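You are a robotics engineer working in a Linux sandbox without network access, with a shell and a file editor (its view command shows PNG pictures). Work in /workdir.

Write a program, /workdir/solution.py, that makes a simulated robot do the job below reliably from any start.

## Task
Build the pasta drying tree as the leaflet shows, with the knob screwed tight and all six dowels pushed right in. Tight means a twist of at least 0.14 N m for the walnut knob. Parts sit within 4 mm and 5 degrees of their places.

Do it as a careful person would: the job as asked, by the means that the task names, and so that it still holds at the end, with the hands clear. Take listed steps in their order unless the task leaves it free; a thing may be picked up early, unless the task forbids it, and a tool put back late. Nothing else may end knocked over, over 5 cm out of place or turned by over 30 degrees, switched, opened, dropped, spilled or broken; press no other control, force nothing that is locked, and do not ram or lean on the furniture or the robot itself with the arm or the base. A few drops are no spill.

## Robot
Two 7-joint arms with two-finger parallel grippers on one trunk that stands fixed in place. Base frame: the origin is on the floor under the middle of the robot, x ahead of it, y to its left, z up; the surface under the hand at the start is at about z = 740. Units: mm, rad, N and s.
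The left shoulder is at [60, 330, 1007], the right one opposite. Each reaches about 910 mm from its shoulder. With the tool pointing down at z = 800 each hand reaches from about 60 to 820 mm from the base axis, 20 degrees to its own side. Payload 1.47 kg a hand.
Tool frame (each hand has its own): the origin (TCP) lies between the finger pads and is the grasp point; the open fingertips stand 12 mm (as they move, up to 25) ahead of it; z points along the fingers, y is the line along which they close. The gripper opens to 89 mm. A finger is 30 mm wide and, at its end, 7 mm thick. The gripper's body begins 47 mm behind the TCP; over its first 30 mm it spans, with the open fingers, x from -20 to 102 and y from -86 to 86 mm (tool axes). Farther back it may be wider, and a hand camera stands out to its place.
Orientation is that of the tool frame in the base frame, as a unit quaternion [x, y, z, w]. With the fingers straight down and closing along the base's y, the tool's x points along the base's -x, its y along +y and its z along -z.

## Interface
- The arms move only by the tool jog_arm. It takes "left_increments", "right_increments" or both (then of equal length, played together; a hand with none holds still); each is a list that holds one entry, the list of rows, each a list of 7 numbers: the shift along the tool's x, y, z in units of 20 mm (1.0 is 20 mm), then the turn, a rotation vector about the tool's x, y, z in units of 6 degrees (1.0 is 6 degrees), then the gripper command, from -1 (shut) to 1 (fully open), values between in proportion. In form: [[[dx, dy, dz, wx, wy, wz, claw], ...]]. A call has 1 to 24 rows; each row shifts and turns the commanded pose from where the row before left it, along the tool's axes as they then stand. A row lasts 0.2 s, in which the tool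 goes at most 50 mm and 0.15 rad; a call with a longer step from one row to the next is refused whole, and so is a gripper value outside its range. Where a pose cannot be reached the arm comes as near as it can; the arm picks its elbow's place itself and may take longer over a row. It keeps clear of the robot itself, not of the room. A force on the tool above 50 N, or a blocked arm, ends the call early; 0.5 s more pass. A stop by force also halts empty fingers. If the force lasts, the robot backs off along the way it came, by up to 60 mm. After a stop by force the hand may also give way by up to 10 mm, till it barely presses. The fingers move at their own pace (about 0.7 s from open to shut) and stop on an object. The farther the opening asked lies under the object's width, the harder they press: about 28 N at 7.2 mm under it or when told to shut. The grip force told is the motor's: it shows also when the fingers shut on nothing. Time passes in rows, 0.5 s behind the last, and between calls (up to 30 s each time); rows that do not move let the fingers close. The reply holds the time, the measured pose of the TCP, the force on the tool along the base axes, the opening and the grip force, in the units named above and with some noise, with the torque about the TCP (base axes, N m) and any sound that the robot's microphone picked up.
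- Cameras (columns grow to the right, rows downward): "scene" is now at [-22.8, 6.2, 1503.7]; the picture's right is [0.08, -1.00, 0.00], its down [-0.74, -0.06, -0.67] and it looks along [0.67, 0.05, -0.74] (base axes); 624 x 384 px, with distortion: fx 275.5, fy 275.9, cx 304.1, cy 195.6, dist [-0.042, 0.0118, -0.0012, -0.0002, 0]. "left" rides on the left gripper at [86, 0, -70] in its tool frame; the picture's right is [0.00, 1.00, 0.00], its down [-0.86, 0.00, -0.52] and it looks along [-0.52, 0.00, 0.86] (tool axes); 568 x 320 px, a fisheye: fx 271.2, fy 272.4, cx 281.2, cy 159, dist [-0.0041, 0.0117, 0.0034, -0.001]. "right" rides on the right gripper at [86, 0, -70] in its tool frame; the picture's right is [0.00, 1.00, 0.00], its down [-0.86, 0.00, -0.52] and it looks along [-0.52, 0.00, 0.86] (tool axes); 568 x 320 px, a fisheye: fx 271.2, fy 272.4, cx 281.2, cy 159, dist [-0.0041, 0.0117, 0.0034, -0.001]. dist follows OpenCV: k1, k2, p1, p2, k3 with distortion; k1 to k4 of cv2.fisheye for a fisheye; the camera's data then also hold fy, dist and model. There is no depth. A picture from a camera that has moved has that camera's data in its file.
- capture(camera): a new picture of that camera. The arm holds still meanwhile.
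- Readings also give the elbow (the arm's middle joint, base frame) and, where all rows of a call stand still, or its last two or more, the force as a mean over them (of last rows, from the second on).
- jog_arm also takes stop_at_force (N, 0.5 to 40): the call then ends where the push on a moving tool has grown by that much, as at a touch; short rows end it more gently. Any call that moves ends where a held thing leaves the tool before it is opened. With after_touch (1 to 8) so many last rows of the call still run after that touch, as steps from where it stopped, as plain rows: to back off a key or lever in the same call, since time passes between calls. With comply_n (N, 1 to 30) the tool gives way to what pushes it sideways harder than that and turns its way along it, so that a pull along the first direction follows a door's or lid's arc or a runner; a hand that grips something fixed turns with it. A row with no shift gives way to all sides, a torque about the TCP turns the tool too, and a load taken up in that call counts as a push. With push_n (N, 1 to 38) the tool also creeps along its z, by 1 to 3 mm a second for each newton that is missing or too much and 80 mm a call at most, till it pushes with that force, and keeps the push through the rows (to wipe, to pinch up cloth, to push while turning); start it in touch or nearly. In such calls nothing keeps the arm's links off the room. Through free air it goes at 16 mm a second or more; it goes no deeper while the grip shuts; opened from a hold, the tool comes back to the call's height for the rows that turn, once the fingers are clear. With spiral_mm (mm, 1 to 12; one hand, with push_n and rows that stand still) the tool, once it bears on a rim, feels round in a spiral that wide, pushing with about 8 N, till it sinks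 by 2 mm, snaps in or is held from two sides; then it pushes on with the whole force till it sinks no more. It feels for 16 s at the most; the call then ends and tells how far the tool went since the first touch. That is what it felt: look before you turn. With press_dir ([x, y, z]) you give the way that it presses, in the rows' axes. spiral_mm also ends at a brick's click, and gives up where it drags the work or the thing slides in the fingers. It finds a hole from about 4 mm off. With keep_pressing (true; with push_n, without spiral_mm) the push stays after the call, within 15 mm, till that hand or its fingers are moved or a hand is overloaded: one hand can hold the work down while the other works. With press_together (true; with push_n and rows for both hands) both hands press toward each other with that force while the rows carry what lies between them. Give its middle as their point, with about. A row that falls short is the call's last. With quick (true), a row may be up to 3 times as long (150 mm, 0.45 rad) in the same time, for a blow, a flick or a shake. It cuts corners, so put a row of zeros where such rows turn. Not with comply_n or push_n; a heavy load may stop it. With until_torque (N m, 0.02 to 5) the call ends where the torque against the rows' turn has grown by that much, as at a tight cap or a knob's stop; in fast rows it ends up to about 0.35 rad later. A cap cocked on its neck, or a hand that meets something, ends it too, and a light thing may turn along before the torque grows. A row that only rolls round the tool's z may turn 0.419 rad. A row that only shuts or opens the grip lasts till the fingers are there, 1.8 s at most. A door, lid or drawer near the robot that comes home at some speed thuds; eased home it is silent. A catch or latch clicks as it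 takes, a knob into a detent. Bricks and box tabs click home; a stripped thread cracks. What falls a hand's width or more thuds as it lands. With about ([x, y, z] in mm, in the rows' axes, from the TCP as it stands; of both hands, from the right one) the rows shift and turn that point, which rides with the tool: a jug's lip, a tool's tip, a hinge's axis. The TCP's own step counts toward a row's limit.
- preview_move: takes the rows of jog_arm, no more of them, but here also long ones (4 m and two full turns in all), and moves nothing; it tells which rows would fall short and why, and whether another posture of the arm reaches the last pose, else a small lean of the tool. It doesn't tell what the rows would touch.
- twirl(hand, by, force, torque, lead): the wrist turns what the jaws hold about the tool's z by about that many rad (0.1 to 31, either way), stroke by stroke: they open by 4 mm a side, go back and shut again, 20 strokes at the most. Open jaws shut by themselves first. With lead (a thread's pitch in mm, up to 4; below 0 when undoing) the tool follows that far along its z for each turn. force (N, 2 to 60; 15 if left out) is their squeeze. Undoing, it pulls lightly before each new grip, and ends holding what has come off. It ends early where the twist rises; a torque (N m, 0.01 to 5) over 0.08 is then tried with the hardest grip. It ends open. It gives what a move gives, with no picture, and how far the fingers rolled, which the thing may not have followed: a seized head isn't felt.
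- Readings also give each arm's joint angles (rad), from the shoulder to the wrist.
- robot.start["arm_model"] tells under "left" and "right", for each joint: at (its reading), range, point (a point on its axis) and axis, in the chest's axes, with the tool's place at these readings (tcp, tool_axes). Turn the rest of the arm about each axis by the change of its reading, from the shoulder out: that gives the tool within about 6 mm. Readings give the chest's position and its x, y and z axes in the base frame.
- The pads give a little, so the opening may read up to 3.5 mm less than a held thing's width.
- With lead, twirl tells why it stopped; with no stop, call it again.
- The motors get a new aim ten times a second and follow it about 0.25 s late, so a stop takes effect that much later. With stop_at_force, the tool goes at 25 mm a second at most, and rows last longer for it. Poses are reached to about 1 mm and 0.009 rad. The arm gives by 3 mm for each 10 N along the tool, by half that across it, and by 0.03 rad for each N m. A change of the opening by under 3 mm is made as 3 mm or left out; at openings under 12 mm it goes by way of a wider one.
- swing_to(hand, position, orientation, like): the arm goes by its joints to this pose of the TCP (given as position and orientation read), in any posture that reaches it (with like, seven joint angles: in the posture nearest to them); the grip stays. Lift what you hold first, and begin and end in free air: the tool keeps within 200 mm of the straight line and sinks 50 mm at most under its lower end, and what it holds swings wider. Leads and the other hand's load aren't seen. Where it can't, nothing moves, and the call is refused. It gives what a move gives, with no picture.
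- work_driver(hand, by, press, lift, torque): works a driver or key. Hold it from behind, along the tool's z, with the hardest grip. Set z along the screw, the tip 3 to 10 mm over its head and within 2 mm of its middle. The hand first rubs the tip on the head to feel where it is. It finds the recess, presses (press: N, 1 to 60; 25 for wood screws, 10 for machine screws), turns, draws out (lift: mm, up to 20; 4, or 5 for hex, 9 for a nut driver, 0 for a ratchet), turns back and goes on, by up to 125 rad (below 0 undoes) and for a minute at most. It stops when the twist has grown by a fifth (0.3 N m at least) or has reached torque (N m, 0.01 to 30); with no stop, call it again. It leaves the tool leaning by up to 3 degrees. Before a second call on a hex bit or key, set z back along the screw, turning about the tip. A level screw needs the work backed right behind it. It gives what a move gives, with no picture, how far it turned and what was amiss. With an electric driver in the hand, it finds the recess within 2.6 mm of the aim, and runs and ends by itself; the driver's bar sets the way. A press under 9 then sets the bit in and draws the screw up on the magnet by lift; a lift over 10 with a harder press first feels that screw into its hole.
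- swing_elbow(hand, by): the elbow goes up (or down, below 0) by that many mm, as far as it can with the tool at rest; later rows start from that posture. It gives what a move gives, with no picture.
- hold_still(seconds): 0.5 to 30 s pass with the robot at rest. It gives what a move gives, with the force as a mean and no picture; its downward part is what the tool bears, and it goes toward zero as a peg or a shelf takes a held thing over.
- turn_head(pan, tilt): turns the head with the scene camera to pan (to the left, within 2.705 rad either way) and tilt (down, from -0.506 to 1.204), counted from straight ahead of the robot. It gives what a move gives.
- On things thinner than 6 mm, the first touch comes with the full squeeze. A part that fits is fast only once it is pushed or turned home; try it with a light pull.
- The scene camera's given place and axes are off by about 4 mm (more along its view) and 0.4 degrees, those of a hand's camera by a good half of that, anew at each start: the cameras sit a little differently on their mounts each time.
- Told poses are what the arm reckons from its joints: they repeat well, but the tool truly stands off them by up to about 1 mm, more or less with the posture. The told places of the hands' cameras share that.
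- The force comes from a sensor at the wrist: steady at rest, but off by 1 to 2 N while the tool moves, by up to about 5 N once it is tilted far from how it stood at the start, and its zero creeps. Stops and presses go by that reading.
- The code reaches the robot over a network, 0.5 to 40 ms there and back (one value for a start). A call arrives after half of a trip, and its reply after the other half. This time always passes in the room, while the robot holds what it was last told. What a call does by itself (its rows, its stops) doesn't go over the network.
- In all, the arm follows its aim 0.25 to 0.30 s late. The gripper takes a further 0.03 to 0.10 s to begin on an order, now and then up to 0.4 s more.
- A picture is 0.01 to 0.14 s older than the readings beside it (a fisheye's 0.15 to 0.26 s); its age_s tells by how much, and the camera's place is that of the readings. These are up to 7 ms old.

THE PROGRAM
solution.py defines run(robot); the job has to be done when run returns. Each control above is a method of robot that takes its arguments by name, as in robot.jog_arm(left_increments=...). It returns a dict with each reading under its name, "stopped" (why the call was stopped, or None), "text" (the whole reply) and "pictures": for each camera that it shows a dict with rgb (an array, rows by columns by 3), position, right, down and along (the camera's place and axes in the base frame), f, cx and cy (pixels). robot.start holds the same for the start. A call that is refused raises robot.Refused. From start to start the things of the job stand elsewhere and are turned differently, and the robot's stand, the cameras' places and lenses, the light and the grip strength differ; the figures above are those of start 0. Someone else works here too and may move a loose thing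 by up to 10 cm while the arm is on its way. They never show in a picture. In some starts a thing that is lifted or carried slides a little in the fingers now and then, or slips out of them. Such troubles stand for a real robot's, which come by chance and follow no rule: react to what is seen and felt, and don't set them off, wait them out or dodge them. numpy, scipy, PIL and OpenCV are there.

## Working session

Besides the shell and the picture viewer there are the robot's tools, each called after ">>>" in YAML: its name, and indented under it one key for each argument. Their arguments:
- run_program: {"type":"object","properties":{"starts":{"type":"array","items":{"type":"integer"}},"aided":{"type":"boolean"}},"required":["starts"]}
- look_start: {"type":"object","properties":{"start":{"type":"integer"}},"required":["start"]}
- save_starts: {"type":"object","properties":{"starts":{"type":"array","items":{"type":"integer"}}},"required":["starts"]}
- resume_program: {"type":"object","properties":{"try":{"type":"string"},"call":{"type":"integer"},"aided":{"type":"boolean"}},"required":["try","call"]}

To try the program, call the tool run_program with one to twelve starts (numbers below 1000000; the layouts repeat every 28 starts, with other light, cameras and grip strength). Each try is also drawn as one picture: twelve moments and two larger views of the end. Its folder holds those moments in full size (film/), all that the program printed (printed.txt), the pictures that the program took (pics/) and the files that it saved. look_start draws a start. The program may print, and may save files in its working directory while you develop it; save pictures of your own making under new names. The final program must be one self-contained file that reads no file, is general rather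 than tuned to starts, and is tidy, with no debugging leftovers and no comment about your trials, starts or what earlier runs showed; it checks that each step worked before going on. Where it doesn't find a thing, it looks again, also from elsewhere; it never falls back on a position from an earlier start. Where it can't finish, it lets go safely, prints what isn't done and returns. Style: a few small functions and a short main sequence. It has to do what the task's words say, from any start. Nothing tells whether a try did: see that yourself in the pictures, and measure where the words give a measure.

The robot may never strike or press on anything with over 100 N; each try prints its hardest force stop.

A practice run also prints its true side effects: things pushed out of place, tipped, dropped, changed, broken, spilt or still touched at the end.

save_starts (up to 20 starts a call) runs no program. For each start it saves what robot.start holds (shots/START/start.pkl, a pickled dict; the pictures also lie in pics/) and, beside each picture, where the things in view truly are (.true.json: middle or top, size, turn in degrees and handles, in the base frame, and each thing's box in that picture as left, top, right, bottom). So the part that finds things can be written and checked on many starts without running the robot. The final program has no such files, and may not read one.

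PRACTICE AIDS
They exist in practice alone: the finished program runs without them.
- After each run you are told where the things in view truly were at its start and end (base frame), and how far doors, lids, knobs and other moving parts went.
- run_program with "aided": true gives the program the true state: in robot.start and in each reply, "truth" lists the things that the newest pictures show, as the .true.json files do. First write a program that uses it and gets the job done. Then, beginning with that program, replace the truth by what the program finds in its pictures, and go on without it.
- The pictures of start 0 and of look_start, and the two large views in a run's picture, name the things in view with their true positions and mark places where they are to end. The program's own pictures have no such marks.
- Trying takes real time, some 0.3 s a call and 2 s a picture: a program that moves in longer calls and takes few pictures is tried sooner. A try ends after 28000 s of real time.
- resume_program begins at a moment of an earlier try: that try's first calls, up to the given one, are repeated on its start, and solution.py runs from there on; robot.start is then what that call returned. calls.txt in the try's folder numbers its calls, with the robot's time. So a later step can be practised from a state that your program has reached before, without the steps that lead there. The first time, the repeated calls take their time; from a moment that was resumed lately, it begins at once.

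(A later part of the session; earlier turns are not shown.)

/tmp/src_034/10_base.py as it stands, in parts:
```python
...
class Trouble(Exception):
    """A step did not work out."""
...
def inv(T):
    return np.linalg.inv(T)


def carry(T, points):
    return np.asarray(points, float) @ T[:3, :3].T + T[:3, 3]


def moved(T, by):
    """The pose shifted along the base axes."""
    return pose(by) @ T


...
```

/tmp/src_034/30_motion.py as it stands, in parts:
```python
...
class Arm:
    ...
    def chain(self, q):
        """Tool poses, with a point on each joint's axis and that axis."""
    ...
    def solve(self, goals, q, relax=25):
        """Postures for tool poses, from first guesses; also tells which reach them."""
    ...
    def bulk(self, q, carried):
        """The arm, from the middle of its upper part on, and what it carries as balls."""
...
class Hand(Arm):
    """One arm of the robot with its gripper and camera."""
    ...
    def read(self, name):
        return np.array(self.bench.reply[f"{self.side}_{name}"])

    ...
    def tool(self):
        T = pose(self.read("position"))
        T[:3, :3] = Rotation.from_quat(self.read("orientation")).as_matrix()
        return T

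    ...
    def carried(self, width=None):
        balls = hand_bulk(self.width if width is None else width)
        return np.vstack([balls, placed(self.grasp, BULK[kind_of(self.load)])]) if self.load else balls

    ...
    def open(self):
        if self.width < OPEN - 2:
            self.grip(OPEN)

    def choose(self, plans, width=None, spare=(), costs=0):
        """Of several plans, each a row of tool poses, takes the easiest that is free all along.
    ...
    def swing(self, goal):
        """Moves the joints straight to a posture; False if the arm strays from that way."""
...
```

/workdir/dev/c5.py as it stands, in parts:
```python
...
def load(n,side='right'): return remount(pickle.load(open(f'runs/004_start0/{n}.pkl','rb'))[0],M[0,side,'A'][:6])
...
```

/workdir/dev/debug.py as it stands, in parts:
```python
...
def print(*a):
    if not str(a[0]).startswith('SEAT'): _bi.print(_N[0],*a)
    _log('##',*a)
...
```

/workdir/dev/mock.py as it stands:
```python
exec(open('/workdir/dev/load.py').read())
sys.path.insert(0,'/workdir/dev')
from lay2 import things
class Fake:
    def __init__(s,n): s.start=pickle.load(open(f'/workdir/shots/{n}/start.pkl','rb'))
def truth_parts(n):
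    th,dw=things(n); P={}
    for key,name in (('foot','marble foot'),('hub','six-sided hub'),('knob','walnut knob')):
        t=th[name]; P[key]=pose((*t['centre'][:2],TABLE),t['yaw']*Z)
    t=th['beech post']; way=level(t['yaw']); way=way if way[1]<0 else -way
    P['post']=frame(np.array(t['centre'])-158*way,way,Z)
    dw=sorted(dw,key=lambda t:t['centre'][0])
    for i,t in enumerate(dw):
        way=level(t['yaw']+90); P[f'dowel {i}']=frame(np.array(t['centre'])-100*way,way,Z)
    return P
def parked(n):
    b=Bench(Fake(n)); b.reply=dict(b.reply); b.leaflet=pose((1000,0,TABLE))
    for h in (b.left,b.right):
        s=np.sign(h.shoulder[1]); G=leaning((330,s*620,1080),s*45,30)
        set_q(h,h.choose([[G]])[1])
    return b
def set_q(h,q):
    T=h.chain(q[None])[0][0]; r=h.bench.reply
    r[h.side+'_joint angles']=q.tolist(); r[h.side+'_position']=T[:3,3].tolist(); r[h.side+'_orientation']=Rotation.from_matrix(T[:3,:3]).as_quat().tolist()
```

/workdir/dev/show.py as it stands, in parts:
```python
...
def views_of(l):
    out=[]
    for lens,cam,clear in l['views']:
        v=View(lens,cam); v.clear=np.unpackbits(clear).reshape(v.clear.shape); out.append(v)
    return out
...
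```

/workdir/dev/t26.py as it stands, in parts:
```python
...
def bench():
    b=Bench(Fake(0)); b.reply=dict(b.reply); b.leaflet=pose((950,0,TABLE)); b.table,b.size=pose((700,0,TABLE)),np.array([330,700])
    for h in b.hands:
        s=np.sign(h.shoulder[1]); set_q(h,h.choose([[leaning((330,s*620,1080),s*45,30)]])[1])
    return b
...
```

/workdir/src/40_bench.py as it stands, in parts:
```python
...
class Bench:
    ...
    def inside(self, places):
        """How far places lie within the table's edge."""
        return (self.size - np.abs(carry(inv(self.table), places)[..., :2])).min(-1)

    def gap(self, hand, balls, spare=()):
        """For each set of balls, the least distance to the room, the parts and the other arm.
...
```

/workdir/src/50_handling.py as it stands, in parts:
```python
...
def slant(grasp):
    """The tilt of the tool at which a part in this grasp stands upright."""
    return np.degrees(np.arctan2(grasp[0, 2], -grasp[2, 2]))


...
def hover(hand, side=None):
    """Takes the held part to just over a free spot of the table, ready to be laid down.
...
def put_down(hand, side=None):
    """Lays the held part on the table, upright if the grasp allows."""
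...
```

```bash
cd /workdir; C=220 dev/lt 035_start319 79 130 | awk '/FIT/{n++; if(n%12!=1) next} {print}' | head -70; cat dev/show.py
```

```text
79 ## INJECTED DROP hub swing<travel<hold_over<push_on [ 677.  -317.4  856.3]
79 ## Setback: the hub has slipped out of the fingers
80 t125/1.1 jog_arm l grip<let_go<free_hands  [ 330.3  620.1 1079.9] F [0.4 0.  0.1] M [-0.01, 0.07, 0.02] w 88.8  
81 t127/1.7 jog_arm l go<let_go<free_hands  [ 308.6  598.5 1174.4] F [ 0.   0.1 -0.1] M [-0.01, 0.01, 0.0] w 88.8  
82 t128/1.4 jog_arm r grip<let_go<free_hands  [ 677.  -317.4  856.2] F [ 0.7  0.5 -1.7] M [-0.06, -0.1, -0.07] w 22.0  
83 t130/1.3 jog_arm r go<let_go<free_hands  [ 641.6 -312.8  946. ] F [ 0.7  0.2 -1.7] M [-0.03, -0.09, -0.04] w 22.0  
89 t137/0.7 turn_head r outlooks<survey {'pan': 0, 'tilt': 0.85} [ 330.1 -619.9 1080.1] F [ 0.2  0.4 -1.3] M [-0.13, -0.05, -0.05] w 22.0  
90    truth scene foot [681, -93, 772] 9/0; post [681, -93, 922] -51/0; hub [658, -317, 780] -169/90; knob [708, -475, 758] -35/0
90 ## SEAT sighting foot 0.92 [667.5 -85.  740. ] 0.0
90 ## SEAT sighting rest 0.98 [592.5 157.5 740. ] 98.0
90 ## SEAT sighting hub 0.73 [ 665. -315.  740.] 0.0
90 ## SEAT sighting knob 0.87 [ 705. -470.  740.] 0.0
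91 t141/2.7 jog_arm r grip<open<find_hub_top<take<push_on  [ 330.2 -619.8 1080. ] F [ 0.5  0.5 -1.3] M [-0.14, -0.01, -0.07] w 88.8  
97    truth right foot [681, -93, 772] 9/0; post [681, -93, 922] -51/0; hub [658, -317, 780] -169/90; knob [708, -475, 758] -35/0
97    FIT 34 block find<find_hub_top<take<push_on share 0.09 mid [ 672.2 -308.6  757.6] moved [ 7.2  6.4 -0.4] [ 0.  -0.  -6.3]
97    FIT 46 block find<find_hub_top<take<push_on share 0.16 mid [ 653.9 -323.5  779.7] moved [10.5 14.8 -0.3] [-0.  -0.  -7.1]
97    FIT 58 block find<find_hub_top<take<push_on share 0.07 mid [ 648.5 -324.8  780.2] moved [ 5.1 13.4  0.2] [0.  0.  3.8]
97 ## SEAT top 129.41852 379.60617 [ 0.6  0.2 -0.8]
104    truth right foot [681, -93, 772] 9/0; post [681, -93, 922] -51/0; hub [658, -317, 780] -169/90; knob [708, -475, 758] -35/0
104    FIT 70 block find<pick_up<take<push_on share 0.00 mid [ 668.6 -315.3  780. ] moved [0. 0. 0.] [ 0. -0.  0.]
104    FIT 82 block find<pick_up<take<push_on share 0.00 mid [ 661.7 -305.7  780. ] moved [ 0.  0. -0.] [0. 0. 0.]
104    FIT 94 block find<pick_up<take<push_on share 0.00 mid [ 650.5 -309.4  780. ] moved [0. 0. 0.] [ 0.  0. -0.]
104    FIT 106 block find<pick_up<take<push_on share 0.00 mid [ 651.2 -292.4  780. ] moved [0. 0. 0.] [ 0. -0.  0.]
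104    FIT 118 block find<pick_up<take<push_on share 0.00 mid [ 678.  -329.4  780. ] moved [0. 0. 0.] [ 0. -0.  0.]
104    FIT 130 block find<pick_up<take<push_on share 0.00 mid [ 634.6 -315.3  780. ] moved [0. 0. 0.] [0. 0. 0.]
104    FIT 142 block find<pick_up<take<push_on share 0.00 mid [ 678.  -301.1  780. ] moved [0. 0. 0.] [ 0.  0. -0.]
104    FIT 154 block find<pick_up<take<push_on share 0.00 mid [ 651.2 -338.1  780. ] moved [0. 0. 0.] [ 0.  0. -0.]
104 ## Setback: the hub is not where it was
105 t160/1.2 jog_arm l grip<let_go<free_hands  [ 329.7  620.1 1079.9] F [ 0.4 -0.3  0.2] M [0.02, 0.08, 0.04] w 88.8  
106 t162/1.4 jog_arm l go<let_go<free_hands  [ 308.6  598.7 1174.4] F [ 0.3 -0.2  0.2] M [0.02, 0.08, 0.03] w 88.8  
107 t163/1.0 jog_arm r grip<let_go<free_hands  [ 604.3 -276.9  859. ] F [ 0.6  1.1 -1.6] M [-0.23, -0.07, -0.15] w 88.8  
108 t165/1.6 jog_arm r go<let_go<free_hands  [ 556.3 -247.3  930.8] F [ 0.5  0.9 -1.6] M [-0.22, -0.08, -0.13] w 88.8  
115 t173/0.9 turn_head r outlooks<survey {'pan': 0, 'tilt': 0.85} [ 330.8 -620.2 1079.6] F [ 0.2  0.4 -1.2] M [-0.12, -0.04, -0.05] w 88.8  
116    truth scene foot [681, -93, 772] 9/0; post [681, -93, 922] -51/0; hub [658, -317, 780] -169/90; knob [708, -475, 758] -35/0
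116 ## SEAT sighting foot 0.91 [667.5 -85.  740. ] 0.0
116 ## SEAT sighting rest 0.99 [592.5 157.5 740. ] 98.0
116 ## SEAT sighting hub 0.73 [ 670. -315.  740.] 0.0
116 ## SEAT sighting knob 0.87 [ 705. -470.  740.] 0.0
122    truth right foot [681, -93, 772] 9/0; post [681, -93, 922] -51/0; hub [658, -317, 780] -169/90; knob [708, -475, 758] -35/0
122    FIT 166 block find<find_hub_top<take<push_on share 0.22 mid [ 666.5 -305.2  757.8] moved [ 4.   2.3 -0.2] [0.  0.  1.2]
122 ## SEAT top 114.92978 455.55963 [ 0.6  0.2 -0.8]
129    truth right foot [681, -93, 772] 9/0; post [681, -93, 922] -51/0; hub [658, -317, 780] -169/90; knob [708, -475, 758] -35/0
129    FIT 178 block find<pick_up<take<push_on share 0.00 mid [ 658.6 -315.4  780. ] moved [-0.  0.  0.] [ 0. -0. -0.]
129    FIT 190 block find<pick_up<take<push_on share 0.00 mid [ 650.5 -309.5  780. ] moved [ 0. -0.  0.] [ 0. -0. -0.]
129    FIT 202 block find<pick_up<take<push_on share 0.00 mid [ 650.5 -321.3  780. ] moved [-0.  0.  0.] [-0.  0. -0.]
129    FIT 214 block find<pick_up<take<push_on share 0.00 mid [ 661.7 -324.9  780. ] moved [0. 0. 0.] [0. 0. 0.]
129    FIT 226 block find<pick_up<take<push_on share 0.00 mid [ 634.6 -315.4  780. ] moved [-0. -0.  0.] [ 0. -0. -0.]
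129    FIT 238 block find<pick_up<take<push_on share 0.00 mid [ 678.  -301.3  780. ] moved [-0.  0. -0.] [-0.  0. -0.]
129    FIT 250 block find<pick_up<take<push_on share 0.00 mid [ 651.2 -338.3  780. ] moved [-0. -0.  0.] [-0.  0. -0.]
129    FIT 262 block find<pick_up<take<push_on share 0.00 mid [ 651.2 -292.6  780. ] moved [0. 0. 0.] [0. 0. 0.]
129    FIT 274 block find<pick_up<take<push_on share 0.00 mid [ 678.  -329.5  780. ] moved [0. 0. 0.] [0. 0. 0.]
129 ## Setback: the hub is not where it was
130 t192/1.4 jog_arm l grip<let_go<free_hands  [ 330.2  620.1 1080. ] F [-0.2 -0.2  0.2] M [0.02, 0.0, 0.01] w 88.8  
exec(open('/workdir/dev/load.py').read())
def views_of(l):
    out=[]
    for lens,cam,clear in l['views']:
        v=View(lens,cam); v.clear=np.unpackbits(clear).reshape(v.clear.shape); out.append(v)
    return out
if __name__=='__main__':
    L=pickle.load(open(f'/workdir/runs/{sys.argv[1]}/fits.pkl','rb')); ims=[]
    for i in map(int,sys.argv[3:]):
        for v in views_of(L[i]):
            im=draw(v,[(kind_of(L[i]['name']),L[i]['T'])],float(sys.argv[2]))
            cv2.putText(im,f"{i} {L[i]['where'][:40]} {L[i]['share']:.2f}",(8,18),0,0.5,(0,255,255)); ims.append(im)
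    grid(ims,max(1,int(3.2/float(sys.argv[2]))))
```

```bash
cd /workdir; cat dev/load.py; python dev/show.py 035_start319 1 58 70 166 178; C=200 dev/lg 035_start319 97 104 | grep -v FIT
```

```text
import glob,sys,pickle,json
for f in sorted(glob.glob('/workdir/src/*.py')): exec(compile(open(f).read(),f,'exec'))
np.set_printoptions(precision=2,suppress=True,linewidth=170)
def draw(view,items,scale=2):
    im=cv2.resize(view.lens['rgb'][...,::-1],None,fx=scale,fy=scale,interpolation=cv2.INTER_CUBIC)
    m=cv2.resize(view.clear,None,fx=scale,fy=scale,interpolation=cv2.INTER_NEAREST)==0
    im[m]=(im[m]*0.7+np.array([70,0,0])).clip(0,255)
    for name,T in items:
        ed=outline(name,carry(inv(T),view.camera[:3,3])) if isinstance(name,str) else name
        for (p,a,b),ch in ed:
            f,n,iv,g=view.edges(carry(T,p),a@T[:3,:3].T,b@T[:3,:3].T,ch,2)
            at=view.project(carry(T,p)); ok=g&(np.linalg.norm(f-at,axis=1)<1)
            for (u,v),o,i in zip(at,ok,iv):
                if abs(u)<3000 and abs(v)<3000:
                    cv2.circle(im,(int(((u+.5)*scale-.5)*16),int(((v+.5)*scale-.5)*16)),14,(0,255,0) if o else (0,0,255) if i else (255,128,0),-1,cv2.LINE_AA,4)
    return im
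def grid(ims,cols,out='/workdir/dev/a.png'):
    h=max(i.shape[0] for i in ims);w=max(i.shape[1] for i in ims)
    W=np.zeros((h*((len(ims)+cols-1)//cols),w*cols,3),np.uint8)
    for k,i in enumerate(ims): W[k//cols*h:k//cols*h+i.shape[0],k%cols*w:k%cols*w+i.shape[1]]=i
    cv2.imwrite(out,W)
97 ## SEAT top 129.41852 379.60617 [ 0.6  0.2 -0.8]
104 ## Setback: the hub is not where it was
```

View /workdir/dev/a.png

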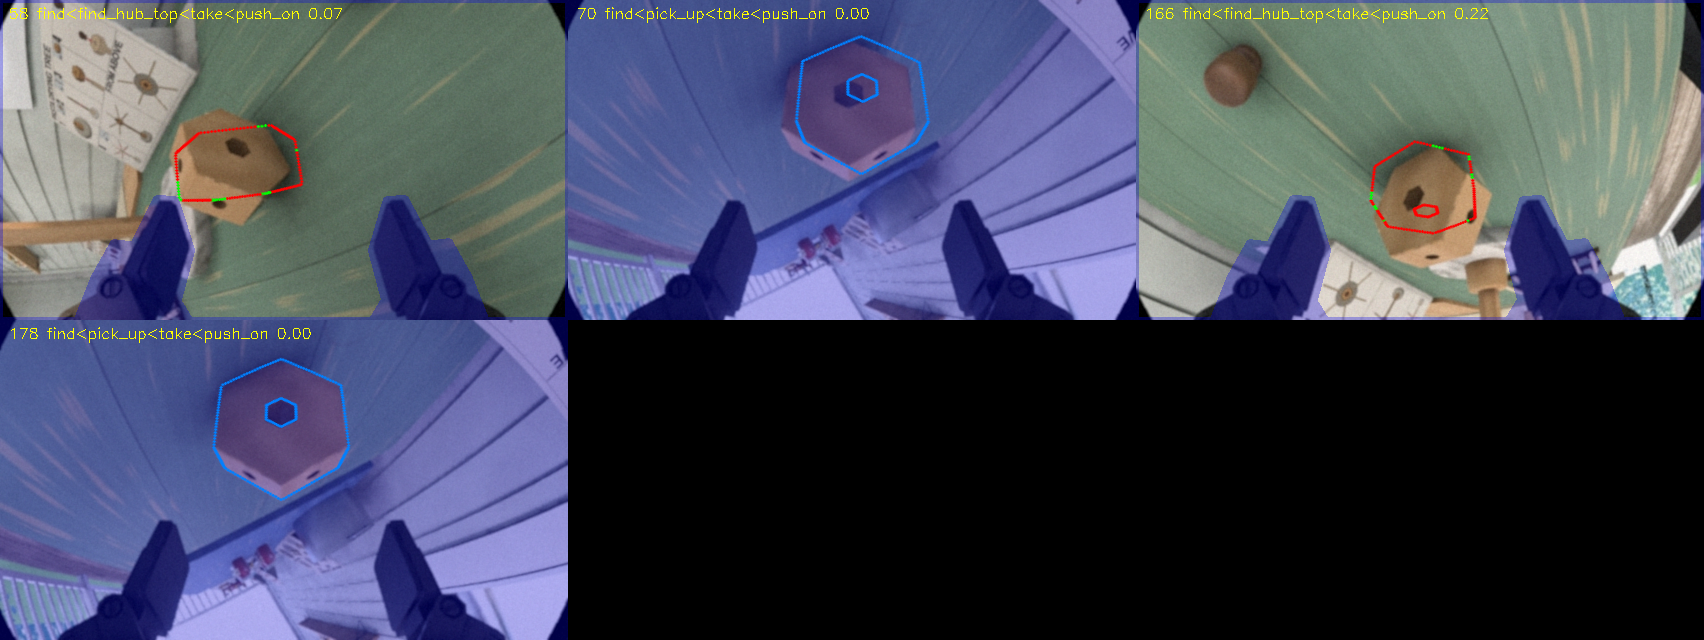

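```bash
cd /workdir; cat dev/t19.py | head -40; cat > dev/t28.py <<'E'
exec(open('/workdir/dev/show.py').read().split("if __name__")[0])
L=pickle.load(open('/workdir/runs/035_start319/fits.pkl','rb'))
for i in (58,70,166,178):
    v=views_of(L[i])[0]
    print(i, carry(inv(v.camera),(330,620,1080)), v.clear.mean())
E
python dev/t28.py
```

```text
# offline: whole-job planning for each layout with the mock (true poses)
exec(open('/workdir/dev/mock.py').read())
def sim(n):
    b=parked(n); P=truth_parts(n); out=[]
    view=View(b.robot.start['pictures']['scene'])
    b.table,b.size=pose((700,0,TABLE)),np.array([330,700])
    b.parts={k:v for k,v in P.items() if 'dowel' not in k}
    d=[middle('dowel',v) for k,v in P.items() if 'dowel' in k]
    b.parts['rest']=frame((*np.mean(d,0)[:2],TABLE),Z,P['dowel 0'][:3,2])
    h=b.right
    for name in ('post','hub','knob'):
        w=approaches(b,name); c=h.choose(**w)
        if c is None: out.append(name+':NOPICK'); G=w['plans'][0][1]
        else: G=w['plans'][c[0]][1]; out.append(f"{name}:{c[0]}")
        h.load=name; h.grasp=inv(G)@b.parts[name]; b.reply['right_gripper_width']={'post':30,'hub':80,'knob':33}[name]
        if name=='knob':
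            set_q(h,h.choose([[leaning((560,-470,800),0,0)]])[1])
            way=np.array([570,-190,TABLE])-b.parts['foot'][:3,3]
            for hand in ([b.right] if apart(b.parts['foot'][:3,3],b.left.shoulder)>870 else [])+[b.left]:
                post=b.parts['post']; way=np.array([570,-190,TABLE])-b.parts['foot'][:3,3]
                if np.linalg.norm(way)<25: continue
                ld=h.load
                if hand is b.right: way=unit(way)*100; h.load=None
                ends=[(post@G,moved(post,way)@pose(turn=turn*Z)@G) for turn in (0,20,-20,40,-40) for G in (leaning(70*Z,t,72) for t in range(30,390,60))]
                ok=[hand.choose([[a@pose(-90*Z),a,e,e@pose(-90*Z)]],spare=b.built,width=89) is not None for a,e in ends]
                out.append(f'slide {hand.side[0]} {sum(ok)}'); b.move('post',moved(post,way)); h.load=ld
            set_q(b.left,b.left.choose([[leaning((330,620,1080),45,30)]])[1])
        below,height,depth,viewpoint=SEATS[name]
        tool=lambda seat,up:b.parts[below]@pose(up*Z)@seat@inv(h.grasp)
        seats=[pose(height*Z,turn*Z) for turn in range(0,360,30 if name=='knob' else 60)]*2; ok=0
        for i,seat in enumerate(seats):
            T=tool(seat,0); aside=np.multiply(viewpoint,(1,1 if i<len(seats)/2 else -1,1))
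            ok+=h.choose([[moved(T,carry(frame((0,0,0),Z,T[:3,0]+T[:3,2]),aside)),tool(seat,depth+20),T]],spare=b.built) is not None
        out.append(f'seat {ok}')
        b.build(name,b.parts[below]@seats[0]); h.load=None; b.reply['right_gripper_width']=89
    return out
for n in (map(int,sys.argv[1:]) if sys.argv[1:] else range(28)): print(n,*sim(n),flush=True)
58 [-688.25  753.9   507.96] 0.8674570862676056
70 [  34.82  -41.11 -855.3 ] 0.0
166 [760.88 681.09 511.91] 0.8674570862676056
178 [  27.89  -37.75 -855.46] 0.0
```

```bash
cd /workdir; python - <<'E'
import sys
sys.path.insert(0,'dev'); from ed import sub
sub('20','''        """Marks the pixels behind a convex body as hidden."""
''','''        """Marks the pixels behind a convex body as hidden."""
        if carry(inv(self.camera), corners)[:, 2].max() < 0:
            return
''')
E
cat dev/mock.py; cat > dev/t29.py <<'E'
exec(open('/workdir/dev/mock.py').read())
run_='035_start304'
S=pickle.load(open(f'/workdir/runs/{run_}/states.pkl','rb')); SW=pickle.load(open(f'/workdir/runs/{run_}/swings.pkl','rb')); L=pickle.load(open(f'/workdir/runs/{run_}/fits.pkl','rb'))
b=parked(304%28); d,hs=pickle.loads(S[2][2]); vars(b).update(d)
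q=np.array([s for s in SW if s[0]<187][-1][3]); h=b.right
T=h.chain(q[None])[0][0]; G=T.copy(); G[:3,3]=(413.3,110.6,788)
hub=[l for l in L if l['call']==190][-1]['T']; b.parts['hub']=hub
G2=moved(G,70*Z); q2,ok=h.solve(G2[None],q[None],relax=0); set_q(h,q2[0]); h.load='hub'; h.grasp=inv(G)@hub; b.reply['right_gripper_width']=80
print(q2,ok,'inside',b.inside(hub[:3,3]),b.table,b.size,'gap',b.gap(h,h.bulk(q2,h.carried())), slant(h.grasp))
def route(goal,detour):
    print('goal',goal,h.chain(goal[None])[0][0],b.gap(h,h.bulk(goal[None],h.carried())))
    print(b.gap(h,h.bulk(np.linspace(q2[0],goal,30),h.carried())))
    r=Hand.route(h,goal,detour); print('route',r); raise SystemExit
h.route=route
hover(h)
E
python dev/t29.py
```

```text
exec(open('/workdir/dev/load.py').read())
sys.path.insert(0,'/workdir/dev')
from lay2 import things
class Fake:
    def __init__(s,n): s.start=pickle.load(open(f'/workdir/shots/{n}/start.pkl','rb'))
def truth_parts(n):
    th,dw=things(n); P={}
    for key,name in (('foot','marble foot'),('hub','six-sided hub'),('knob','walnut knob')):
        t=th[name]; P[key]=pose((*t['centre'][:2],TABLE),t['yaw']*Z)
    t=th['beech post']; way=level(t['yaw']); way=way if way[1]<0 else -way
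    P['post']=frame(np.array(t['centre'])-158*way,way,Z)
    dw=sorted(dw,key=lambda t:t['centre'][0])
    for i,t in enumerate(dw):
        way=level(t['yaw']+90); P[f'dowel {i}']=frame(np.array(t['centre'])-100*way,way,Z)
    return P
def parked(n):
    b=Bench(Fake(n)); b.reply=dict(b.reply); b.leaflet=pose((1000,0,TABLE))
    for h in (b.left,b.right):
        s=np.sign(h.shoulder[1]); G=leaning((330,s*620,1080),s*45,30)
        set_q(h,h.choose([[G]])[1])
    return b
def set_q(h,q):
    T=h.chain(q[None])[0][0]; r=h.bench.reply
    r[h.side+'_joint angles']=q.tolist(); r[h.side+'_position']=T[:3,3].tolist(); r[h.side+'_orientation']=Rotation.from_matrix(T[:3,:3]).as_quat().tolist()
[[0.46 0.48 0.23 1.85 0.77 0.98 0.22]] [ True] inside 89.00303888079151 [[  0.01  -1.     0.   675.78]
 [  1.     0.01   0.    17.74]
 [  0.     0.     1.   740.  ]
 [  0.     0.     0.     1.  ]] [656.27 362.42] gap [26.39] 59.3078202692365Traceback (most recent call last):
  File "/workdir/dev/t29.py", line 15, in <module>
    hover(h)
    ~~~~~^^^
  File "/workdir/src/50_handling.py", line 158, in hover
    hand.travel([plan for _, plan in spots], costs=[cost for cost, _ in spots])
    ~~~~~~~~~~~^^^^^^^^^^^^^^^^^^^^^^^^^^^^^^^^^^^^^^^^^^^^^^^^^^^^^^^^^^^^^^^^
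  File "/workdir/src/30_motion.py", line 242, in travel
    with suppress(self.bench.robot.Refused):
                  ^^^^^^^^^^^^^^^^^^^^^^^^
AttributeError: 'Fake' object has no attribute 'Refused'
```

```bash
cd /workdir; sed -i "s/^class Fake:/class Fake:\n    class Refused(Exception): pass/" dev/mock.py; python dev/t29.py 2>&1 | tail -22
```

```text
 [  0.     0.     0.     1.  ]] [656.27 362.42] gap [26.39] 59.3078202692365
goal [ 0.14  0.76 -0.02  2.36  0.91 -1.01 -0.01] [[   0.36   -0.71    0.61  560.  ]
 [  -0.36   -0.71   -0.61 -470.  ]
 [   0.86   -0.     -0.51  781.15]
 [   0.      0.      0.      1.  ]] [29.58]
[ 26.39  11.37   4.42   8.24  -3.3  -16.24 -27.53 -27.01 -26.43 -26.36 -32.99 -38.69 -43.42 -47.17 -49.89 -51.56 -52.17 -51.71 -50.17 -47.55 -43.86 -39.13 -33.37 -26.62
 -18.92 -10.3   -0.84   8.58  18.71  29.58]
Traceback (most recent call last):
  File "/workdir/dev/t29.py", line 15, in <module>
    hover(h)
    ~~~~~^^^
  File "/workdir/src/50_handling.py", line 158, in hover
    hand.travel([plan for _, plan in spots], costs=[cost for cost, _ in spots])
    ~~~~~~~~~~~^^^^^^^^^^^^^^^^^^^^^^^^^^^^^^^^^^^^^^^^^^^^^^^^^^^^^^^^^^^^^^^^
  File "/workdir/src/30_motion.py", line 243, in travel
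    if all(self.swing(stop) for stop in self.route(choice[1], detour=attempt > 0)):
                                        ~~~~~~~~~~^^^^^^^^^^^^^^^^^^^^^^^^^^^^^^^
  File "/workdir/dev/t29.py", line 13, in route
    r=Hand.route(h,goal,detour); print('route',r); raise SystemExit
  File "/workdir/src/30_motion.py", line 218, in route
    raise Trouble(f"the {self.side} hand has no free way")
Trouble: the right hand has no free way
```

```bash
cd /workdir; python - <<'E'
import sys
sys.path.insert(0,'dev'); from ed import sub
sub('30','''        """Postures to pass through on a free way to a goal posture."""''','''        """Postures to pass through on a free way to a goal posture; none if no way is found."""''')
sub('30','''        raise Trouble(f"the {self.side} hand has no free way")
''','''        return []
''')
sub('30','''            with suppress(self.bench.robot.Refused):
                if all(self.swing(stop) for stop in self.route(choice[1], detour=attempt > 0)):''','''            with suppress(self.bench.robot.Refused):
                stops = self.route(choice[1], detour=attempt > 0)
                if stops and all(self.swing(stop) for stop in stops):''')
E
cat >> dev/t29.py <<'E'
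E
python - <<'E'
src=open('/workdir/dev/t29.py').read().split('def route')[0]
exec(src)
goal=np.array([ 0.14,0.76,-0.02,2.36,0.91,-1.01,-0.01])
import time
for det in (0,1):
    t=time.time(); print([len(h.route(goal,det)) for _ in range(6)],time.time()-t)
start=q2[0]; dice=b.dice
stops = start + dice.random((5000, 1)) * (goal - start)
stops += dice.normal(size=stops.shape) * dice.uniform(0.1, 0.7, (5000, 1))
g=b.gap(h,h.bulk(stops,h.carried())); print((g>35).mean(),(g>25).mean())
print({k:v[:3,3] for k,v in b.parts.items()})
E
```

```text
[[0.46 0.48 0.23 1.85 0.77 0.98 0.22]] [ True] inside 89.00303888079151 [[  0.01  -1.     0.   675.78]
 [  1.     0.01   0.    17.74]
 [  0.     0.     1.   740.  ]
 [  0.     0.     0.     1.  ]] [656.27 362.42] gap [26.39] 59.3078202692365
[0, 3, 0, 0, 3, 0] 1.9381730556488037
[3, 0, 2, 0, 3, 3] 1.6555607318878174
0.1926 0.2374
{'foot': array([590.64,  73.89, 740.  ]), 'rest': array([560., 340., 740.]), 'post': array([590.64,  73.89, 764.  ]), 'hub': array([402.99, 108.62, 780.  ]), 'knob': array([ 575., -175.,  740.])}
```

```bash
cd /workdir; python - <<'E'
src=open('/workdir/dev/t29.py').read().split('def route')[0]
exec(src)
s=[s for s in SW if s[0]>192][0]; print(s[2]); set_q(h,np.array(s[2][1])); print(h.tool)
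def route(goal,detour):
    print('goal',goal,h.chain(goal[None])[0][0][:3,3],b.gap(h,h.bulk(np.array([h.read('joint angles'),goal]),h.carried())))
    r=[len(Hand.route(h,goal,detour)) for _ in range(5)]; print('route',r); return []
h.route=route
for side in (None,110):
    try: hover(h,side)
    except Trouble as e: print(e)
E
```

```text
[[0.46 0.48 0.23 1.85 0.77 0.98 0.22]] [ True] inside 89.00303888079151 [[  0.01  -1.     0.   675.78]
 [  1.     0.01   0.    17.74]
 [  0.     0.     1.   740.  ]
 [  0.     0.     0.     1.  ]] [656.27 362.42] gap [26.39] 59.3078202692365
[array([-0.62, -0.76, -0.13,  2.28, -0.13,  1.1 ,  0.07]), array([0.45, 0.48, 0.24, 1.85, 0.76, 0.98, 0.22])]
[[  0.9   -0.17  -0.41 414.77]
 [  0.08  -0.85   0.52 110.95]
 [ -0.43  -0.5   -0.75 857.69]
 [  0.     0.     0.     1.  ]]
goal [ 0.14  0.76 -0.02  2.36  0.91 -1.01 -0.01] [ 560.   -470.    781.15] [25.1  29.58]
route [0, 0, 0, 0, 0]
goal [ 0.27  0.78  0.03  2.3   1.12 -1.02 -0.08] [ 560.   -410.    781.15] [25.1  29.58]
route [0, 3, 0, 0, 0]
goal [ 0.24  0.86  0.03  2.04  1.19 -0.95 -0.27] [ 620.   -410.    781.15] [25.1  29.58]
route [0, 0, 0, 0, 0]
goal [ 0.15  0.84 -0.03  2.11  1.02 -0.91 -0.18] [ 620.   -470.    781.15] [25.1  29.58]
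route [0, 3, 0, 0, 0]
goal [-0.37  0.84 -0.01  2.1  -0.44 -0.85  0.1 ] [ 680.   -470.    781.15] [25.1  29.58]
route [0, 0, 0, 0, 0]
goal [-0.06  0.75 -0.01  2.41 -0.07 -1.05  0.  ] [ 620.   -350.    781.15] [25.1  29.58]
route [0, 0, 0, 0, 3]
the right hand cannot get there
goal [ 0.82  0.79  0.15  2.27  0.21 -0.97 -0.14] [440.   130.   781.15] [25.1  29.58]
route [0, 0, 3, 0, 0]
goal [ 0.7   0.75  0.15  2.44  0.08 -1.08 -0.11] [440.    70.   781.15] [25.1  22.46]
route [0, 3, 0, 0, 0]
goal [-0.12  0.95  0.26  1.44  1.02  1.04 -2.22] [ 680.   -110.    781.15] [25.1  29.58]
route [3, 0, 0, 0, 0]
goal [ 0.83  0.79  0.16  2.28  1.01 -1.09 -0.14] [500.   -50.   781.15] [25.1  29.58]
route [0, 0, 3, 3, 0]
goal [-0.03  0.98  0.29  1.41  1.05  0.95 -2.18] [680.   -50.   781.15] [25.1  29.58]
route [3, 0, 3, 3, 0]
goal [ 0.55  1.01 -0.04  1.68  0.76 -0.65 -0.32] [ 740.   -110.    781.15] [25.1  12.87]
route [0, 0, 0, 0, 3]
the right hand cannot get there
```

```bash
cd /workdir; python - <<'E'
import sys
sys.path.insert(0,'dev'); from ed import sub
sub('30','''    def route(self, goal, detour):
        """Postures to pass through on a free way to a goal posture; none if no way is found."""
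        start, carried = self.read("joint angles"), self.carried()''','''    def route(self, goal, detour, margin):
        """Postures to pass through on a free way to a goal posture; none if no way is found."""
        start, carried = self.read("joint angles"), self.carried()''')
sub('30','np.minimum(need, 25)','np.minimum(need, margin)')
sub('30','stops[gap(stops) > 35]','stops[gap(stops) > margin + 10]')
sub('30','''        for attempt in range(6):
            choice = self.choose(plans''','''        for attempt in range(8):
            choice = self.choose(plans''')
sub('30','detour=attempt > 0)','detour=attempt > 0, margin=min(25, 29 - 2.5 * attempt))')
sub('50','''            return
        put_down(hand)
''','''            return
        put_down(hand, hand.tool[1, 3])
''')
E
python - <<'E'
src=open('/workdir/dev/t29.py').read().split('def route')[0]
exec(src)
s=[s for s in SW if s[0]>192][0]; set_q(h,np.array(s[2][1]))
def route(goal,detour,margin):
    r=[len(Hand.route(h,goal,detour,margin)) for _ in range(5)]; print(h.chain(goal[None])[0][0][:3,3],margin,'route',r); return []
h.route=route
for side in (None,110):
    try: hover(h,side)
    except Trouble as e: print(e)
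E
C=200 dev/lt 035_start311 76 127 | grep -v FIT
```

```text
[[0.46 0.48 0.23 1.85 0.77 0.98 0.22]] [ True] inside 89.00303888079151 [[  0.01  -1.     0.   675.78]
 [  1.     0.01   0.    17.74]
 [  0.     0.     1.   740.  ]
 [  0.     0.     0.     1.  ]] [656.27 362.42] gap [26.39] 59.3078202692365
[ 560.   -470.    781.15] 25 route [0, 0, 0, 0, 0]
[ 560.   -410.    781.15] 25 route [0, 3, 0, 0, 0]
[ 620.   -410.    781.15] 24.0 route [0, 0, 3, 0, 0]
[ 620.   -470.    781.15] 21.5 route [3, 3, 3, 3, 3]
[ 680.   -470.    781.15] 19.0 route [3, 3, 3, 3, 2]
[ 620.   -350.    781.15] 16.5 route [2, 3, 3, 2, 2]
[ 560.   -350.    781.15] 14.0 route [3, 3, 3, 3, 3]
[ 560.   -470.    781.15] 11.5 route [3, 3, 3, 3, 3]
the right hand cannot get there
[440.   130.   781.15] 25 route [0, 0, 0, 0, 0]
[ 680.   -110.    781.15] 25 route [3, 0, 0, 0, 0]
[740.   -50.   781.15] 24.0 route [0, 0, 0, 0, 0]
[440.    70.   781.15] 21.5 route [2, 3, 3, 3, 3]
[ 740.   -110.    781.15] 19.0 route [3, 3, 3, 3, 3]
[500.   -50.   781.15] 16.5 route [3, 3, 3, 2, 3]
[440.    10.   781.15] 14.0 route [2, 3, 3, 2, 3]
[440.   130.   781.15] 11.5 route [2, 2, 2, 2, 2]
the right hand cannot get there
76    truth right foot [624, -81, 772] 170/0; post [624, -81, 922] -70/0; hub [736, -305, 758] -71/0; knob [695, -418, 758] -162/0
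77 t116/2.3 jog_arm r grip<pick_up<take<push_on  [ 737.  -303.5  768.4] F [-0.1  0.   0.3] M [-0.02, 0.11, 0.03] w 80.0  
78 t118/3.6 jog_arm r go<pick_up<take<push_on  [ 736.7 -303.9  837.7] F [ 0.3 -0.2 -0.9] M [0.01, 0.09, 0.06] w 80.0  
82 ## INJECTED DROP hub swing<travel<hold_over<push_on [ 837.8 -377.8 1055.5]
82 ## Setback: the hub has slipped out of the fingers
83 t128/1.5 jog_arm l grip<let_go<free_hands  [ 330.3  620.  1080. ] F [-0.1  0.   0.2] M [-0.02, -0.01, -0.01] w 88.9  
84 t130/1.5 jog_arm l go<let_go<free_hands  [ 309.1  598.2 1173.7] F [-0.3  0.   0. ] M [-0.01, -0.05, -0.02] w 88.9  
85 t131/1.1 jog_arm r grip<let_go<free_hands  [ 838.1 -377.3 1056.7] F [0. 0. 0.] M [0.0, 0.02, 0.04] w 21.8  
86 t133/1.3 jog_arm r go<let_go<free_hands  [ 784.  -374.5 1123.9] F [ 0.2 -0.1 -0.2] M [0.01, 0.01, 0.05] w 21.8  
93 t142/1.0 turn_head r outlooks<survey {'pan': 0, 'tilt': 0.85} [ 330.7 -620.2 1080. ] F [-0.3  0.2  0.1] M [-0.01, -0.04, 0.02] w 21.8  
94    truth scene foot [624, -81, 772] 170/0; post [624, -81, 922] -70/0; hub [919, -386, 758] -97/180; knob [695, -418, 758] -162/0
94 ## SEAT sighting foot 0.92 [635.  -82.5 740. ] 0.0
94 ## SEAT sighting rest 0.97 [652.5 167.5 740. ] 78.0
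94 ## SEAT sighting hub 0.53 [ 940. -400.  740.] 0.0
94 ## SEAT sighting knob 0.86 [ 712.5 -427.5  740. ] 0.0
95 t145/1.7 turn_head r outlooks<survey {'pan': 0.25, 'tilt': 0.75} [ 330.7 -620.2 1079.9] F [-0.4  0.3  0.3] M [-0.02, -0.03, 0.02] w 21.8  
96    truth scene foot [624, -81, 772] 170/0; post [624, -81, 922] -70/0; hub [919, -386, 758] -97/180; knob [695, -418, 758] -162/0
96 ## SEAT sighting hub 0.54 [ 940. -400.  740.] 0.0
103    truth left foot [624, -81, 772] 170/0; post [624, -81, 922] -70/0; hub [919, -386, 758] -97/180; knob [695, -418, 758] -162/0
109 ## SEAT sighting hub 0.53 [962.5 240.  740. ] 0.0
110 t162/2.0 jog_arm r grip<open<outlooks<survey  [ 329.7 -620.3 1079.8] F [-0.5  0.1 -0.1] M [-0.01, -0.08, 0.03] w 88.9  
117    truth right foot [624, -81, 772] 170/0; post [624, -81, 922] -70/0; hub [919, -386, 758] -97/180; knob [695, -418, 758] -162/0
123 ## SEAT sighting hub 0.57 [ 932.5 -387.5  740. ] 0.0
125 ## Setback: the left hand cannot get there
126 t180/0.9 jog_arm l grip<let_go<free_hands  [ 330.3  619.9 1080.5] F [-0.1 -0.1  0.1] M [0.0, -0.02, -0.01] w 88.9  
127 t182/1.7 jog_arm l go<let_go<free_hands  [ 308.7  598.7 1174.1] F [-0.2 -0.4  0.1] M [0.04, -0.03, 0.01] w 88.9  
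```

```bash
cd /workdir; C=200 dev/lt 035_start316 17 78 | grep -v "truth"| head -70
```

```text
22    FIT 0 post find<pick_up<take<push_on share 0.11 mid [ 503.5 -175.7  753.1] moved [-1.5 11.8  0.1] [ 0. -0. -1.]
22    FIT 1 post find<pick_up<take<push_on share 0.08 mid [ 500.1 -195.1  752.8] moved [-4.9 -7.6 -0.2] [-0.  0. -1.]
22    FIT 2 post find<pick_up<take<push_on share 0.12 mid [ 503.6 -175.2  753. ] moved [1.1 4.8 0. ] [0. 0. 2.]
22    FIT 3 post find<pick_up<take<push_on share 0.57 mid [ 503.4 -176.   752.8] moved [ 0.9  4.  -0.2] [-0.  0.  2.]
22    FIT 4 post find<pick_up<take<push_on share 0.23 mid [ 501.9 -184.6  753.1] moved [-0.6 -4.6  0.1] [0. 0. 2.]
22    FIT 5 post find<pick_up<take<push_on share 0.22 mid [ 502.  -184.   752.9] moved [-0.5 -4.  -0.1] [-0.  0.  2.]
22    FIT 6 post find<pick_up<take<push_on share 1.00 mid [ 498.1 -206.3  754.1] moved [ -3.1 -17.7 -18.9] [ 7.  -1.9  2. ]
25    FIT 7 post find<pick_up<take<push_on share 0.99 mid [ 498.2 -205.9  753.7] moved [ 0.1  0.4 -0.4] [ 0.  -0.  -0.1]
26 t35/1.4 jog_arm r grip<pick_up<take<push_on  [ 504.5 -163.2  868.3] F [0.4 0.  0.2] M [0.01, 0.07, 0.01] w 49.9  
27 t37/1.5 jog_arm r go<pick_up<take<push_on  [ 507.5 -153.9  809.4] F [ 0.4 -0.2 -0.1] M [0.03, 0.07, 0.02] w 49.9  
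28 t39/2.2 jog_arm r go<pick_up<take<push_on {'stop_at_force': 7} [ 507.9 -148.8  767.9] F [0.2 0.2 0. ] M [-0.04, 0.02, 0.01] w 49.9  
29    FIT 8 post find<pick_up<take<push_on share 0.97 mid [ 498.6 -200.9  752.9] moved [ 0.4  5.  -1.2] [ 0. -0.  0.]
30 t42/1.8 jog_arm r go<pick_up<take<push_on  [ 504.  -163.7  868.1] F [0.1 0.1 0. ] M [-0.01, 0.02, 0.0] w 49.9  
31 t43/1.8 jog_arm r grip<open<pick_up<take<push_on  [ 504.  -163.7  868.1] F [0.4 0.2 0.1] M [-0.02, 0.06, 0.01] w 88.8  
34    FIT 9 post find<pick_up<take<push_on share 0.99 mid [ 498.2 -206.2  753.9] moved [-0.4 -5.3 -0.1] [ 0.  -0.   0.1]
35 t47/1.2 jog_arm r grip<pick_up<take<push_on  [ 505.5 -157.5  868.3] F [ 0.3 -0.1  0.3] M [0.0, 0.03, 0.02] w 49.9  
36 t49/1.3 jog_arm r go<pick_up<take<push_on  [ 506.  -154.9  809.1] F [ 0.2 -0.2  0.3] M [0.03, 0.04, 0.01] w 49.9  
37 t51/2.2 jog_arm r go<pick_up<take<push_on {'stop_at_force': 7} [ 508.2 -148.5  768. ] F [0.3 0.3 0.5] M [-0.05, 0.03, 0.01] w 49.9  
38    FIT 10 post find<pick_up<take<push_on share 0.97 mid [ 498.6 -201.5  753.1] moved [ 0.5  4.7 -0.9] [ 0.  -0.  -0.1]
39 t53/1.7 jog_arm r go<pick_up<take<push_on  [ 505.2 -157.6  868.3] F [0.4 0.1 0.5] M [-0.03, 0.07, 0.01] w 49.9  
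40 t55/1.5 jog_arm r grip<open<pick_up<take<push_on  [ 505.2 -157.7  868.3] F [0.2 0.1 0.3] M [-0.02, 0.03, 0.0] w 88.8  
43    FIT 11 post find<pick_up<take<push_on share 1.00 mid [ 498.5 -206.4  753.7] moved [-0.2 -4.9 -0.2] [ 0.  -0.   0.1]
44 t59/1.3 jog_arm r grip<pick_up<take<push_on  [ 505.5 -158.5  868.1] F [0.1 0.1 0.3] M [-0.02, 0.01, 0.0] w 49.9  
45 t60/1.7 jog_arm r go<pick_up<take<push_on  [ 506.9 -155.2  809.3] F [0.4 0.2 0.3] M [-0.05, 0.07, 0.02] w 49.9  
46 t63/2.1 jog_arm r go<pick_up<take<push_on {'stop_at_force': 7} [ 508.3 -149.2  768. ] F [0.2 0.1 0.1] M [-0.02, 0.03, 0.01] w 49.9  
47    FIT 12 post find<pick_up<take<push_on share 0.96 mid [ 498.6 -201.2  753.2] moved [ 0.1  5.2 -0.7] [ 0.  -0.  -0.1]
48 t65/2.0 jog_arm r go<pick_up<take<push_on  [ 506.  -158.3  868.5] F [0.1 0.1 0.2] M [-0.01, 0.02, 0.01] w 49.9  
49 t67/1.8 jog_arm r grip<open<pick_up<take<push_on  [ 505.8 -158.2  868.4] F [ 0.3 -0.1  0.3] M [0.0, 0.04, 0.02] w 88.8  
52    FIT 13 post find<pick_up<take<push_on share 0.99 mid [ 498.2 -206.1  753.7] moved [-0.4 -4.9 -0.1] [ 0.  -0.   0.1]
53 t71/1.4 jog_arm r grip<pick_up<take<push_on  [ 505.8 -158.2  867.4] F [-0.1 -0.1  0.2] M [0.01, -0.01, -0.01] w 49.9  
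54 t72/1.5 jog_arm r go<pick_up<take<push_on  [ 506.3 -154.5  809.8] F [0.2 0.  0.1] M [0.0, 0.02, 0.0] w 49.9  
55 t75/2.1 jog_arm r go<pick_up<take<push_on {'stop_at_force': 7} [ 507.4 -148.6  767.7] F [ 0.5 -0.1  0.3] M [-0.01, 0.09, 0.02] w 49.9  
56 t76/1.0 jog_arm r go<pick_up<take<push_on {'stop_at_force': 7} [ 508.3 -148.7  767.9] F [ 0.1 -0.1  0.2] M [0.02, 0.03, 0.02] w 49.9  
57    FIT 14 post find<pick_up<take<push_on share 0.98 mid [ 498.2 -203.1  753.2] moved [ 0.   3.  -0.7] [ 0. -0. -0.]
58 t78/1.9 jog_arm r go<pick_up<take<push_on  [ 506.4 -158.   868.3] F [ 0.2 -0.1  0.2] M [0.01, 0.03, 0.0] w 49.9  
59 t80/1.4 jog_arm r grip<open<pick_up<take<push_on  [ 506.4 -158.   868.3] F [ 0.  -0.2  0.1] M [0.03, 0.01, 0.0] w 88.8  
62    FIT 15 post find<pick_up<take<push_on share 0.99 mid [ 498.  -206.5  753.7] moved [-0.2 -3.5 -0. ] [ 0. -0.  0.]
63 t84/1.4 jog_arm r grip<pick_up<take<push_on  [ 505.  -159.4  868. ] F [0. 0. 0.] M [0.0, 0.0, 0.0] w 49.9  
64 t85/1.2 jog_arm r go<pick_up<take<push_on  [ 506.4 -155.5  808.6] F [ 0.2 -0.1  0.2] M [0.02, 0.04, 0.01] w 49.9  
65 t88/2.0 jog_arm r go<pick_up<take<push_on {'stop_at_force': 7} [ 508.  -149.9  767.9] F [0.1 0.1 0.1] M [-0.01, 0.02, 0.0] w 49.9  
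66    FIT 16 post find<pick_up<take<push_on share 0.98 mid [ 498.6 -202.5  752.9] moved [ 0.5  4.  -0.9] [ 0. -0. -0.]
67 t90/1.8 jog_arm r go<pick_up<take<push_on  [ 505.2 -158.5  868.7] F [0.2 0.  0.2] M [0.0, 0.02, 0.0] w 49.9  
67 ## Setback: the post does not stay in place
68 t92/1.0 jog_arm l grip<let_go<free_hands  [ 329.8  620.1 1079.8] F [-0.3 -0.6  0.1] M [0.06, -0.03, 0.01] w 88.8  
69 t94/1.6 jog_arm l go<let_go<free_hands  [ 308.3  598.3 1174.4] F [-0.4 -0.1  0.2] M [0.01, -0.04, -0.02] w 88.8  
70 t95/1.3 jog_arm r grip<let_go<free_hands  [ 505.1 -158.4  868.5] F [0.1 0.1 0.3] M [-0.01, 0.01, 0.0] w 72.0  
71 t97/1.6 jog_arm r go<let_go<free_hands  [ 502.5 -173.4  968.9] F [-0.1  0.   0.5] M [-0.02, -0.01, -0.01] w 72.0  
```

```bash
cd /workdir; grep -h "SEAT post" runs/03[1-5]*/log.txt | awk '{gsub(/[\[\]]/," "); print $7}' | sort -n | tr '\n' ' '; echo; C=200 dev/lt 035_start316 78 112 | grep -v "truth"| head -30; python dev/show.py 035_start316 1.5 7 8
```

```text
-2.7 -2.4 -2.4 -2.3 -2.3 -2.1 -2.1 -1.9 -1.9 -1.9 -1.8 -1.8 -1.7 -1.6 -1.4 -1.3 -1.2 -1.2 -1.1 -1.1 -1.1 -1.1 -1. -1. -0.9 -0.7 -0.7 -0.7 -0.5 -0.5 -0.4 -0.4 -0.4 -0.4 -0.3 -0.3 -0.2 -0.2 -0.1 -0. 0.1 0.1 0.1 0.2 0.3 0.3 0.6 
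79 t107/0.9 turn_head r outlooks<survey {'pan': 0, 'tilt': 0.85} [ 330.2 -619.9 1080.3] F [ 0.1 -0.2  0.4] M [0.04, 0.04, 0.0] w 72.0  
80 ## SEAT sighting foot 0.93 [605.   92.5 740. ] 0.0
80 ## SEAT sighting rest 0.98 [612.5 375.  740. ] 100.0
80 ## SEAT sighting post 0.82 [ 502.5 -197.5  740. ] 81.0
80 ## SEAT sighting hub 0.86 [ 662.5 -335.   740. ] 0.0
80 ## SEAT sighting knob 0.88 [ 717.5 -240.   740. ] 0.0
81 t110/2.7 jog_arm r grip<open<pick_up<take<push_on  [ 330.2 -619.9 1080.2] F [ 0.3 -0.3  0.6] M [0.06, 0.07, 0.0] w 88.8  
87    FIT 17 post find<pick_up<take<push_on share 1.00 mid [ 497.6 -208.3  753.2] moved [ -4.9 -10.8   0.2] [-0. -0. -1.]
90    FIT 18 post find<pick_up<take<push_on share 0.99 mid [ 498.1 -207.8  753. ] moved [ 0.5  0.4 -0.1] [-0.  0.  0.]
91 t122/1.2 jog_arm r grip<pick_up<take<push_on  [ 505.1 -166.2  867.2] F [ 0.1 -0.1  0.3] M [0.01, 0.01, -0.01] w 49.9  
92 t124/1.3 jog_arm r go<pick_up<take<push_on  [ 507.  -157.2  809.6] F [ 0.1 -0.2  0.4] M [0.01, 0.01, 0.0] w 49.9  
93 t126/2.0 jog_arm r go<pick_up<take<push_on {'stop_at_force': 7} [ 508.  -150.4  767.3] F [0.3 0.  0.4] M [-0.01, 0.05, 0.02] w 49.9  
94    FIT 19 post find<pick_up<take<push_on share 0.99 mid [ 497.7 -207.7  752.9] moved [-0.4  0.1 -0.1] [-0.  0. -0.]
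95 t128/1.8 jog_arm r grip<pick_up<take<push_on  [ 507.8 -150.2  768.2] F [-0.2 -0.1  3.4] M [0.22, 0.08, 0.14] w 30.0  
96 t130/2.6 jog_arm r go<pick_up<take<push_on  [ 507.7 -150.4  837.6] F [ 0.2  0.2 -1. ] M [0.01, 0.02, -0.01] w 30.0  
104    FIT 20 post check_load<hold_over<push_on share 1.00 mid [678.7 -31.6 961.7] moved [-0.3 -0.   0.5] [-0.3  0.1 -0.3]
104    FIT 21 post check_load<hold_over<push_on share 0.96 mid [678.8 -31.6 961.7] moved [-0.4  0.   0.5] [-0.3  0.1  0.6]
104    FIT 22 post check_load<hold_over<push_on share 1.00 mid [678.7 -31.6 961.7] moved [-0.3 -0.   0.5] [-0.3  0.1 -0.3]
104    FIT 23 post check_load<hold_over<push_on share 0.96 mid [678.8 -31.6 961.7] moved [-0.4  0.   0.5] [-0.3  0.1  0.6]
104    FIT 24 foot find<hold_over<push_on share 1.00 mid [604.2  85.8 772.5] moved [-0.8 -6.7  0.5] [-0.   0.   4.4]
105 t142/2.2 jog_arm r go<hold_over<push_on  [670.8 -43.8 923.7] F [ 1.  -0.7 -0.5] M [-0.1, 0.11, 0.17] w 30.0  
106 t144/2.5 jog_arm r go<hold_over<push_on  [597.9  71.9 923.2] F [ 1.3 -0.5 -0.4] M [-0.1, 0.11, 0.19] w 30.0  
107    FIT 25 post check_load<hold_over<push_on share 0.71 mid [604.7  85.7 981.6] moved [-0.   0.1 -0.4] [0.  0.1 0.2]
107    FIT 26 post check_load<hold_over<push_on share 0.82 mid [604.7  85.8 982. ] moved [ 0.1  0.1 -0.1] [ 0.  -0.   0.1]
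107    FIT 27 post check_load<hold_over<push_on share 0.71 mid [604.7  85.7 981.6] moved [-0.   0.1 -0.4] [0.  0.1 0.2]
107    FIT 28 post check_load<hold_over<push_on share 0.82 mid [604.7  85.8 982. ] moved [ 0.1  0.1 -0.1] [ 0.  -0.   0.1]
108 t145/1.5 jog_arm r go<hold_over<push_on  [597.1  72.1 907.1] F [ 1.2 -0.3 -0.7] M [-0.08, 0.08, 0.19] w 30.0  
109 t165/25.0 jog_arm r press<push_on {'push_n': 20, 'press_dir': [-0.96, -0.0, 0.26], 'spiral_mm': 4} [598.1  69.8 863.3] F [1.  7.5 8.3] M [0.46, 0.06, 0.21] w 30.0  the right tool went since the fi
110 t166/1.8 hold_still r push_on  [598.1  69.8 863.3] F [0.8 7.6 8.2] M [0.42, 0.05, 0.17] w 30.0  
110 ## SEAT post [-1.4  1.1  0.6] [-0.1  1.7  0.7]
```

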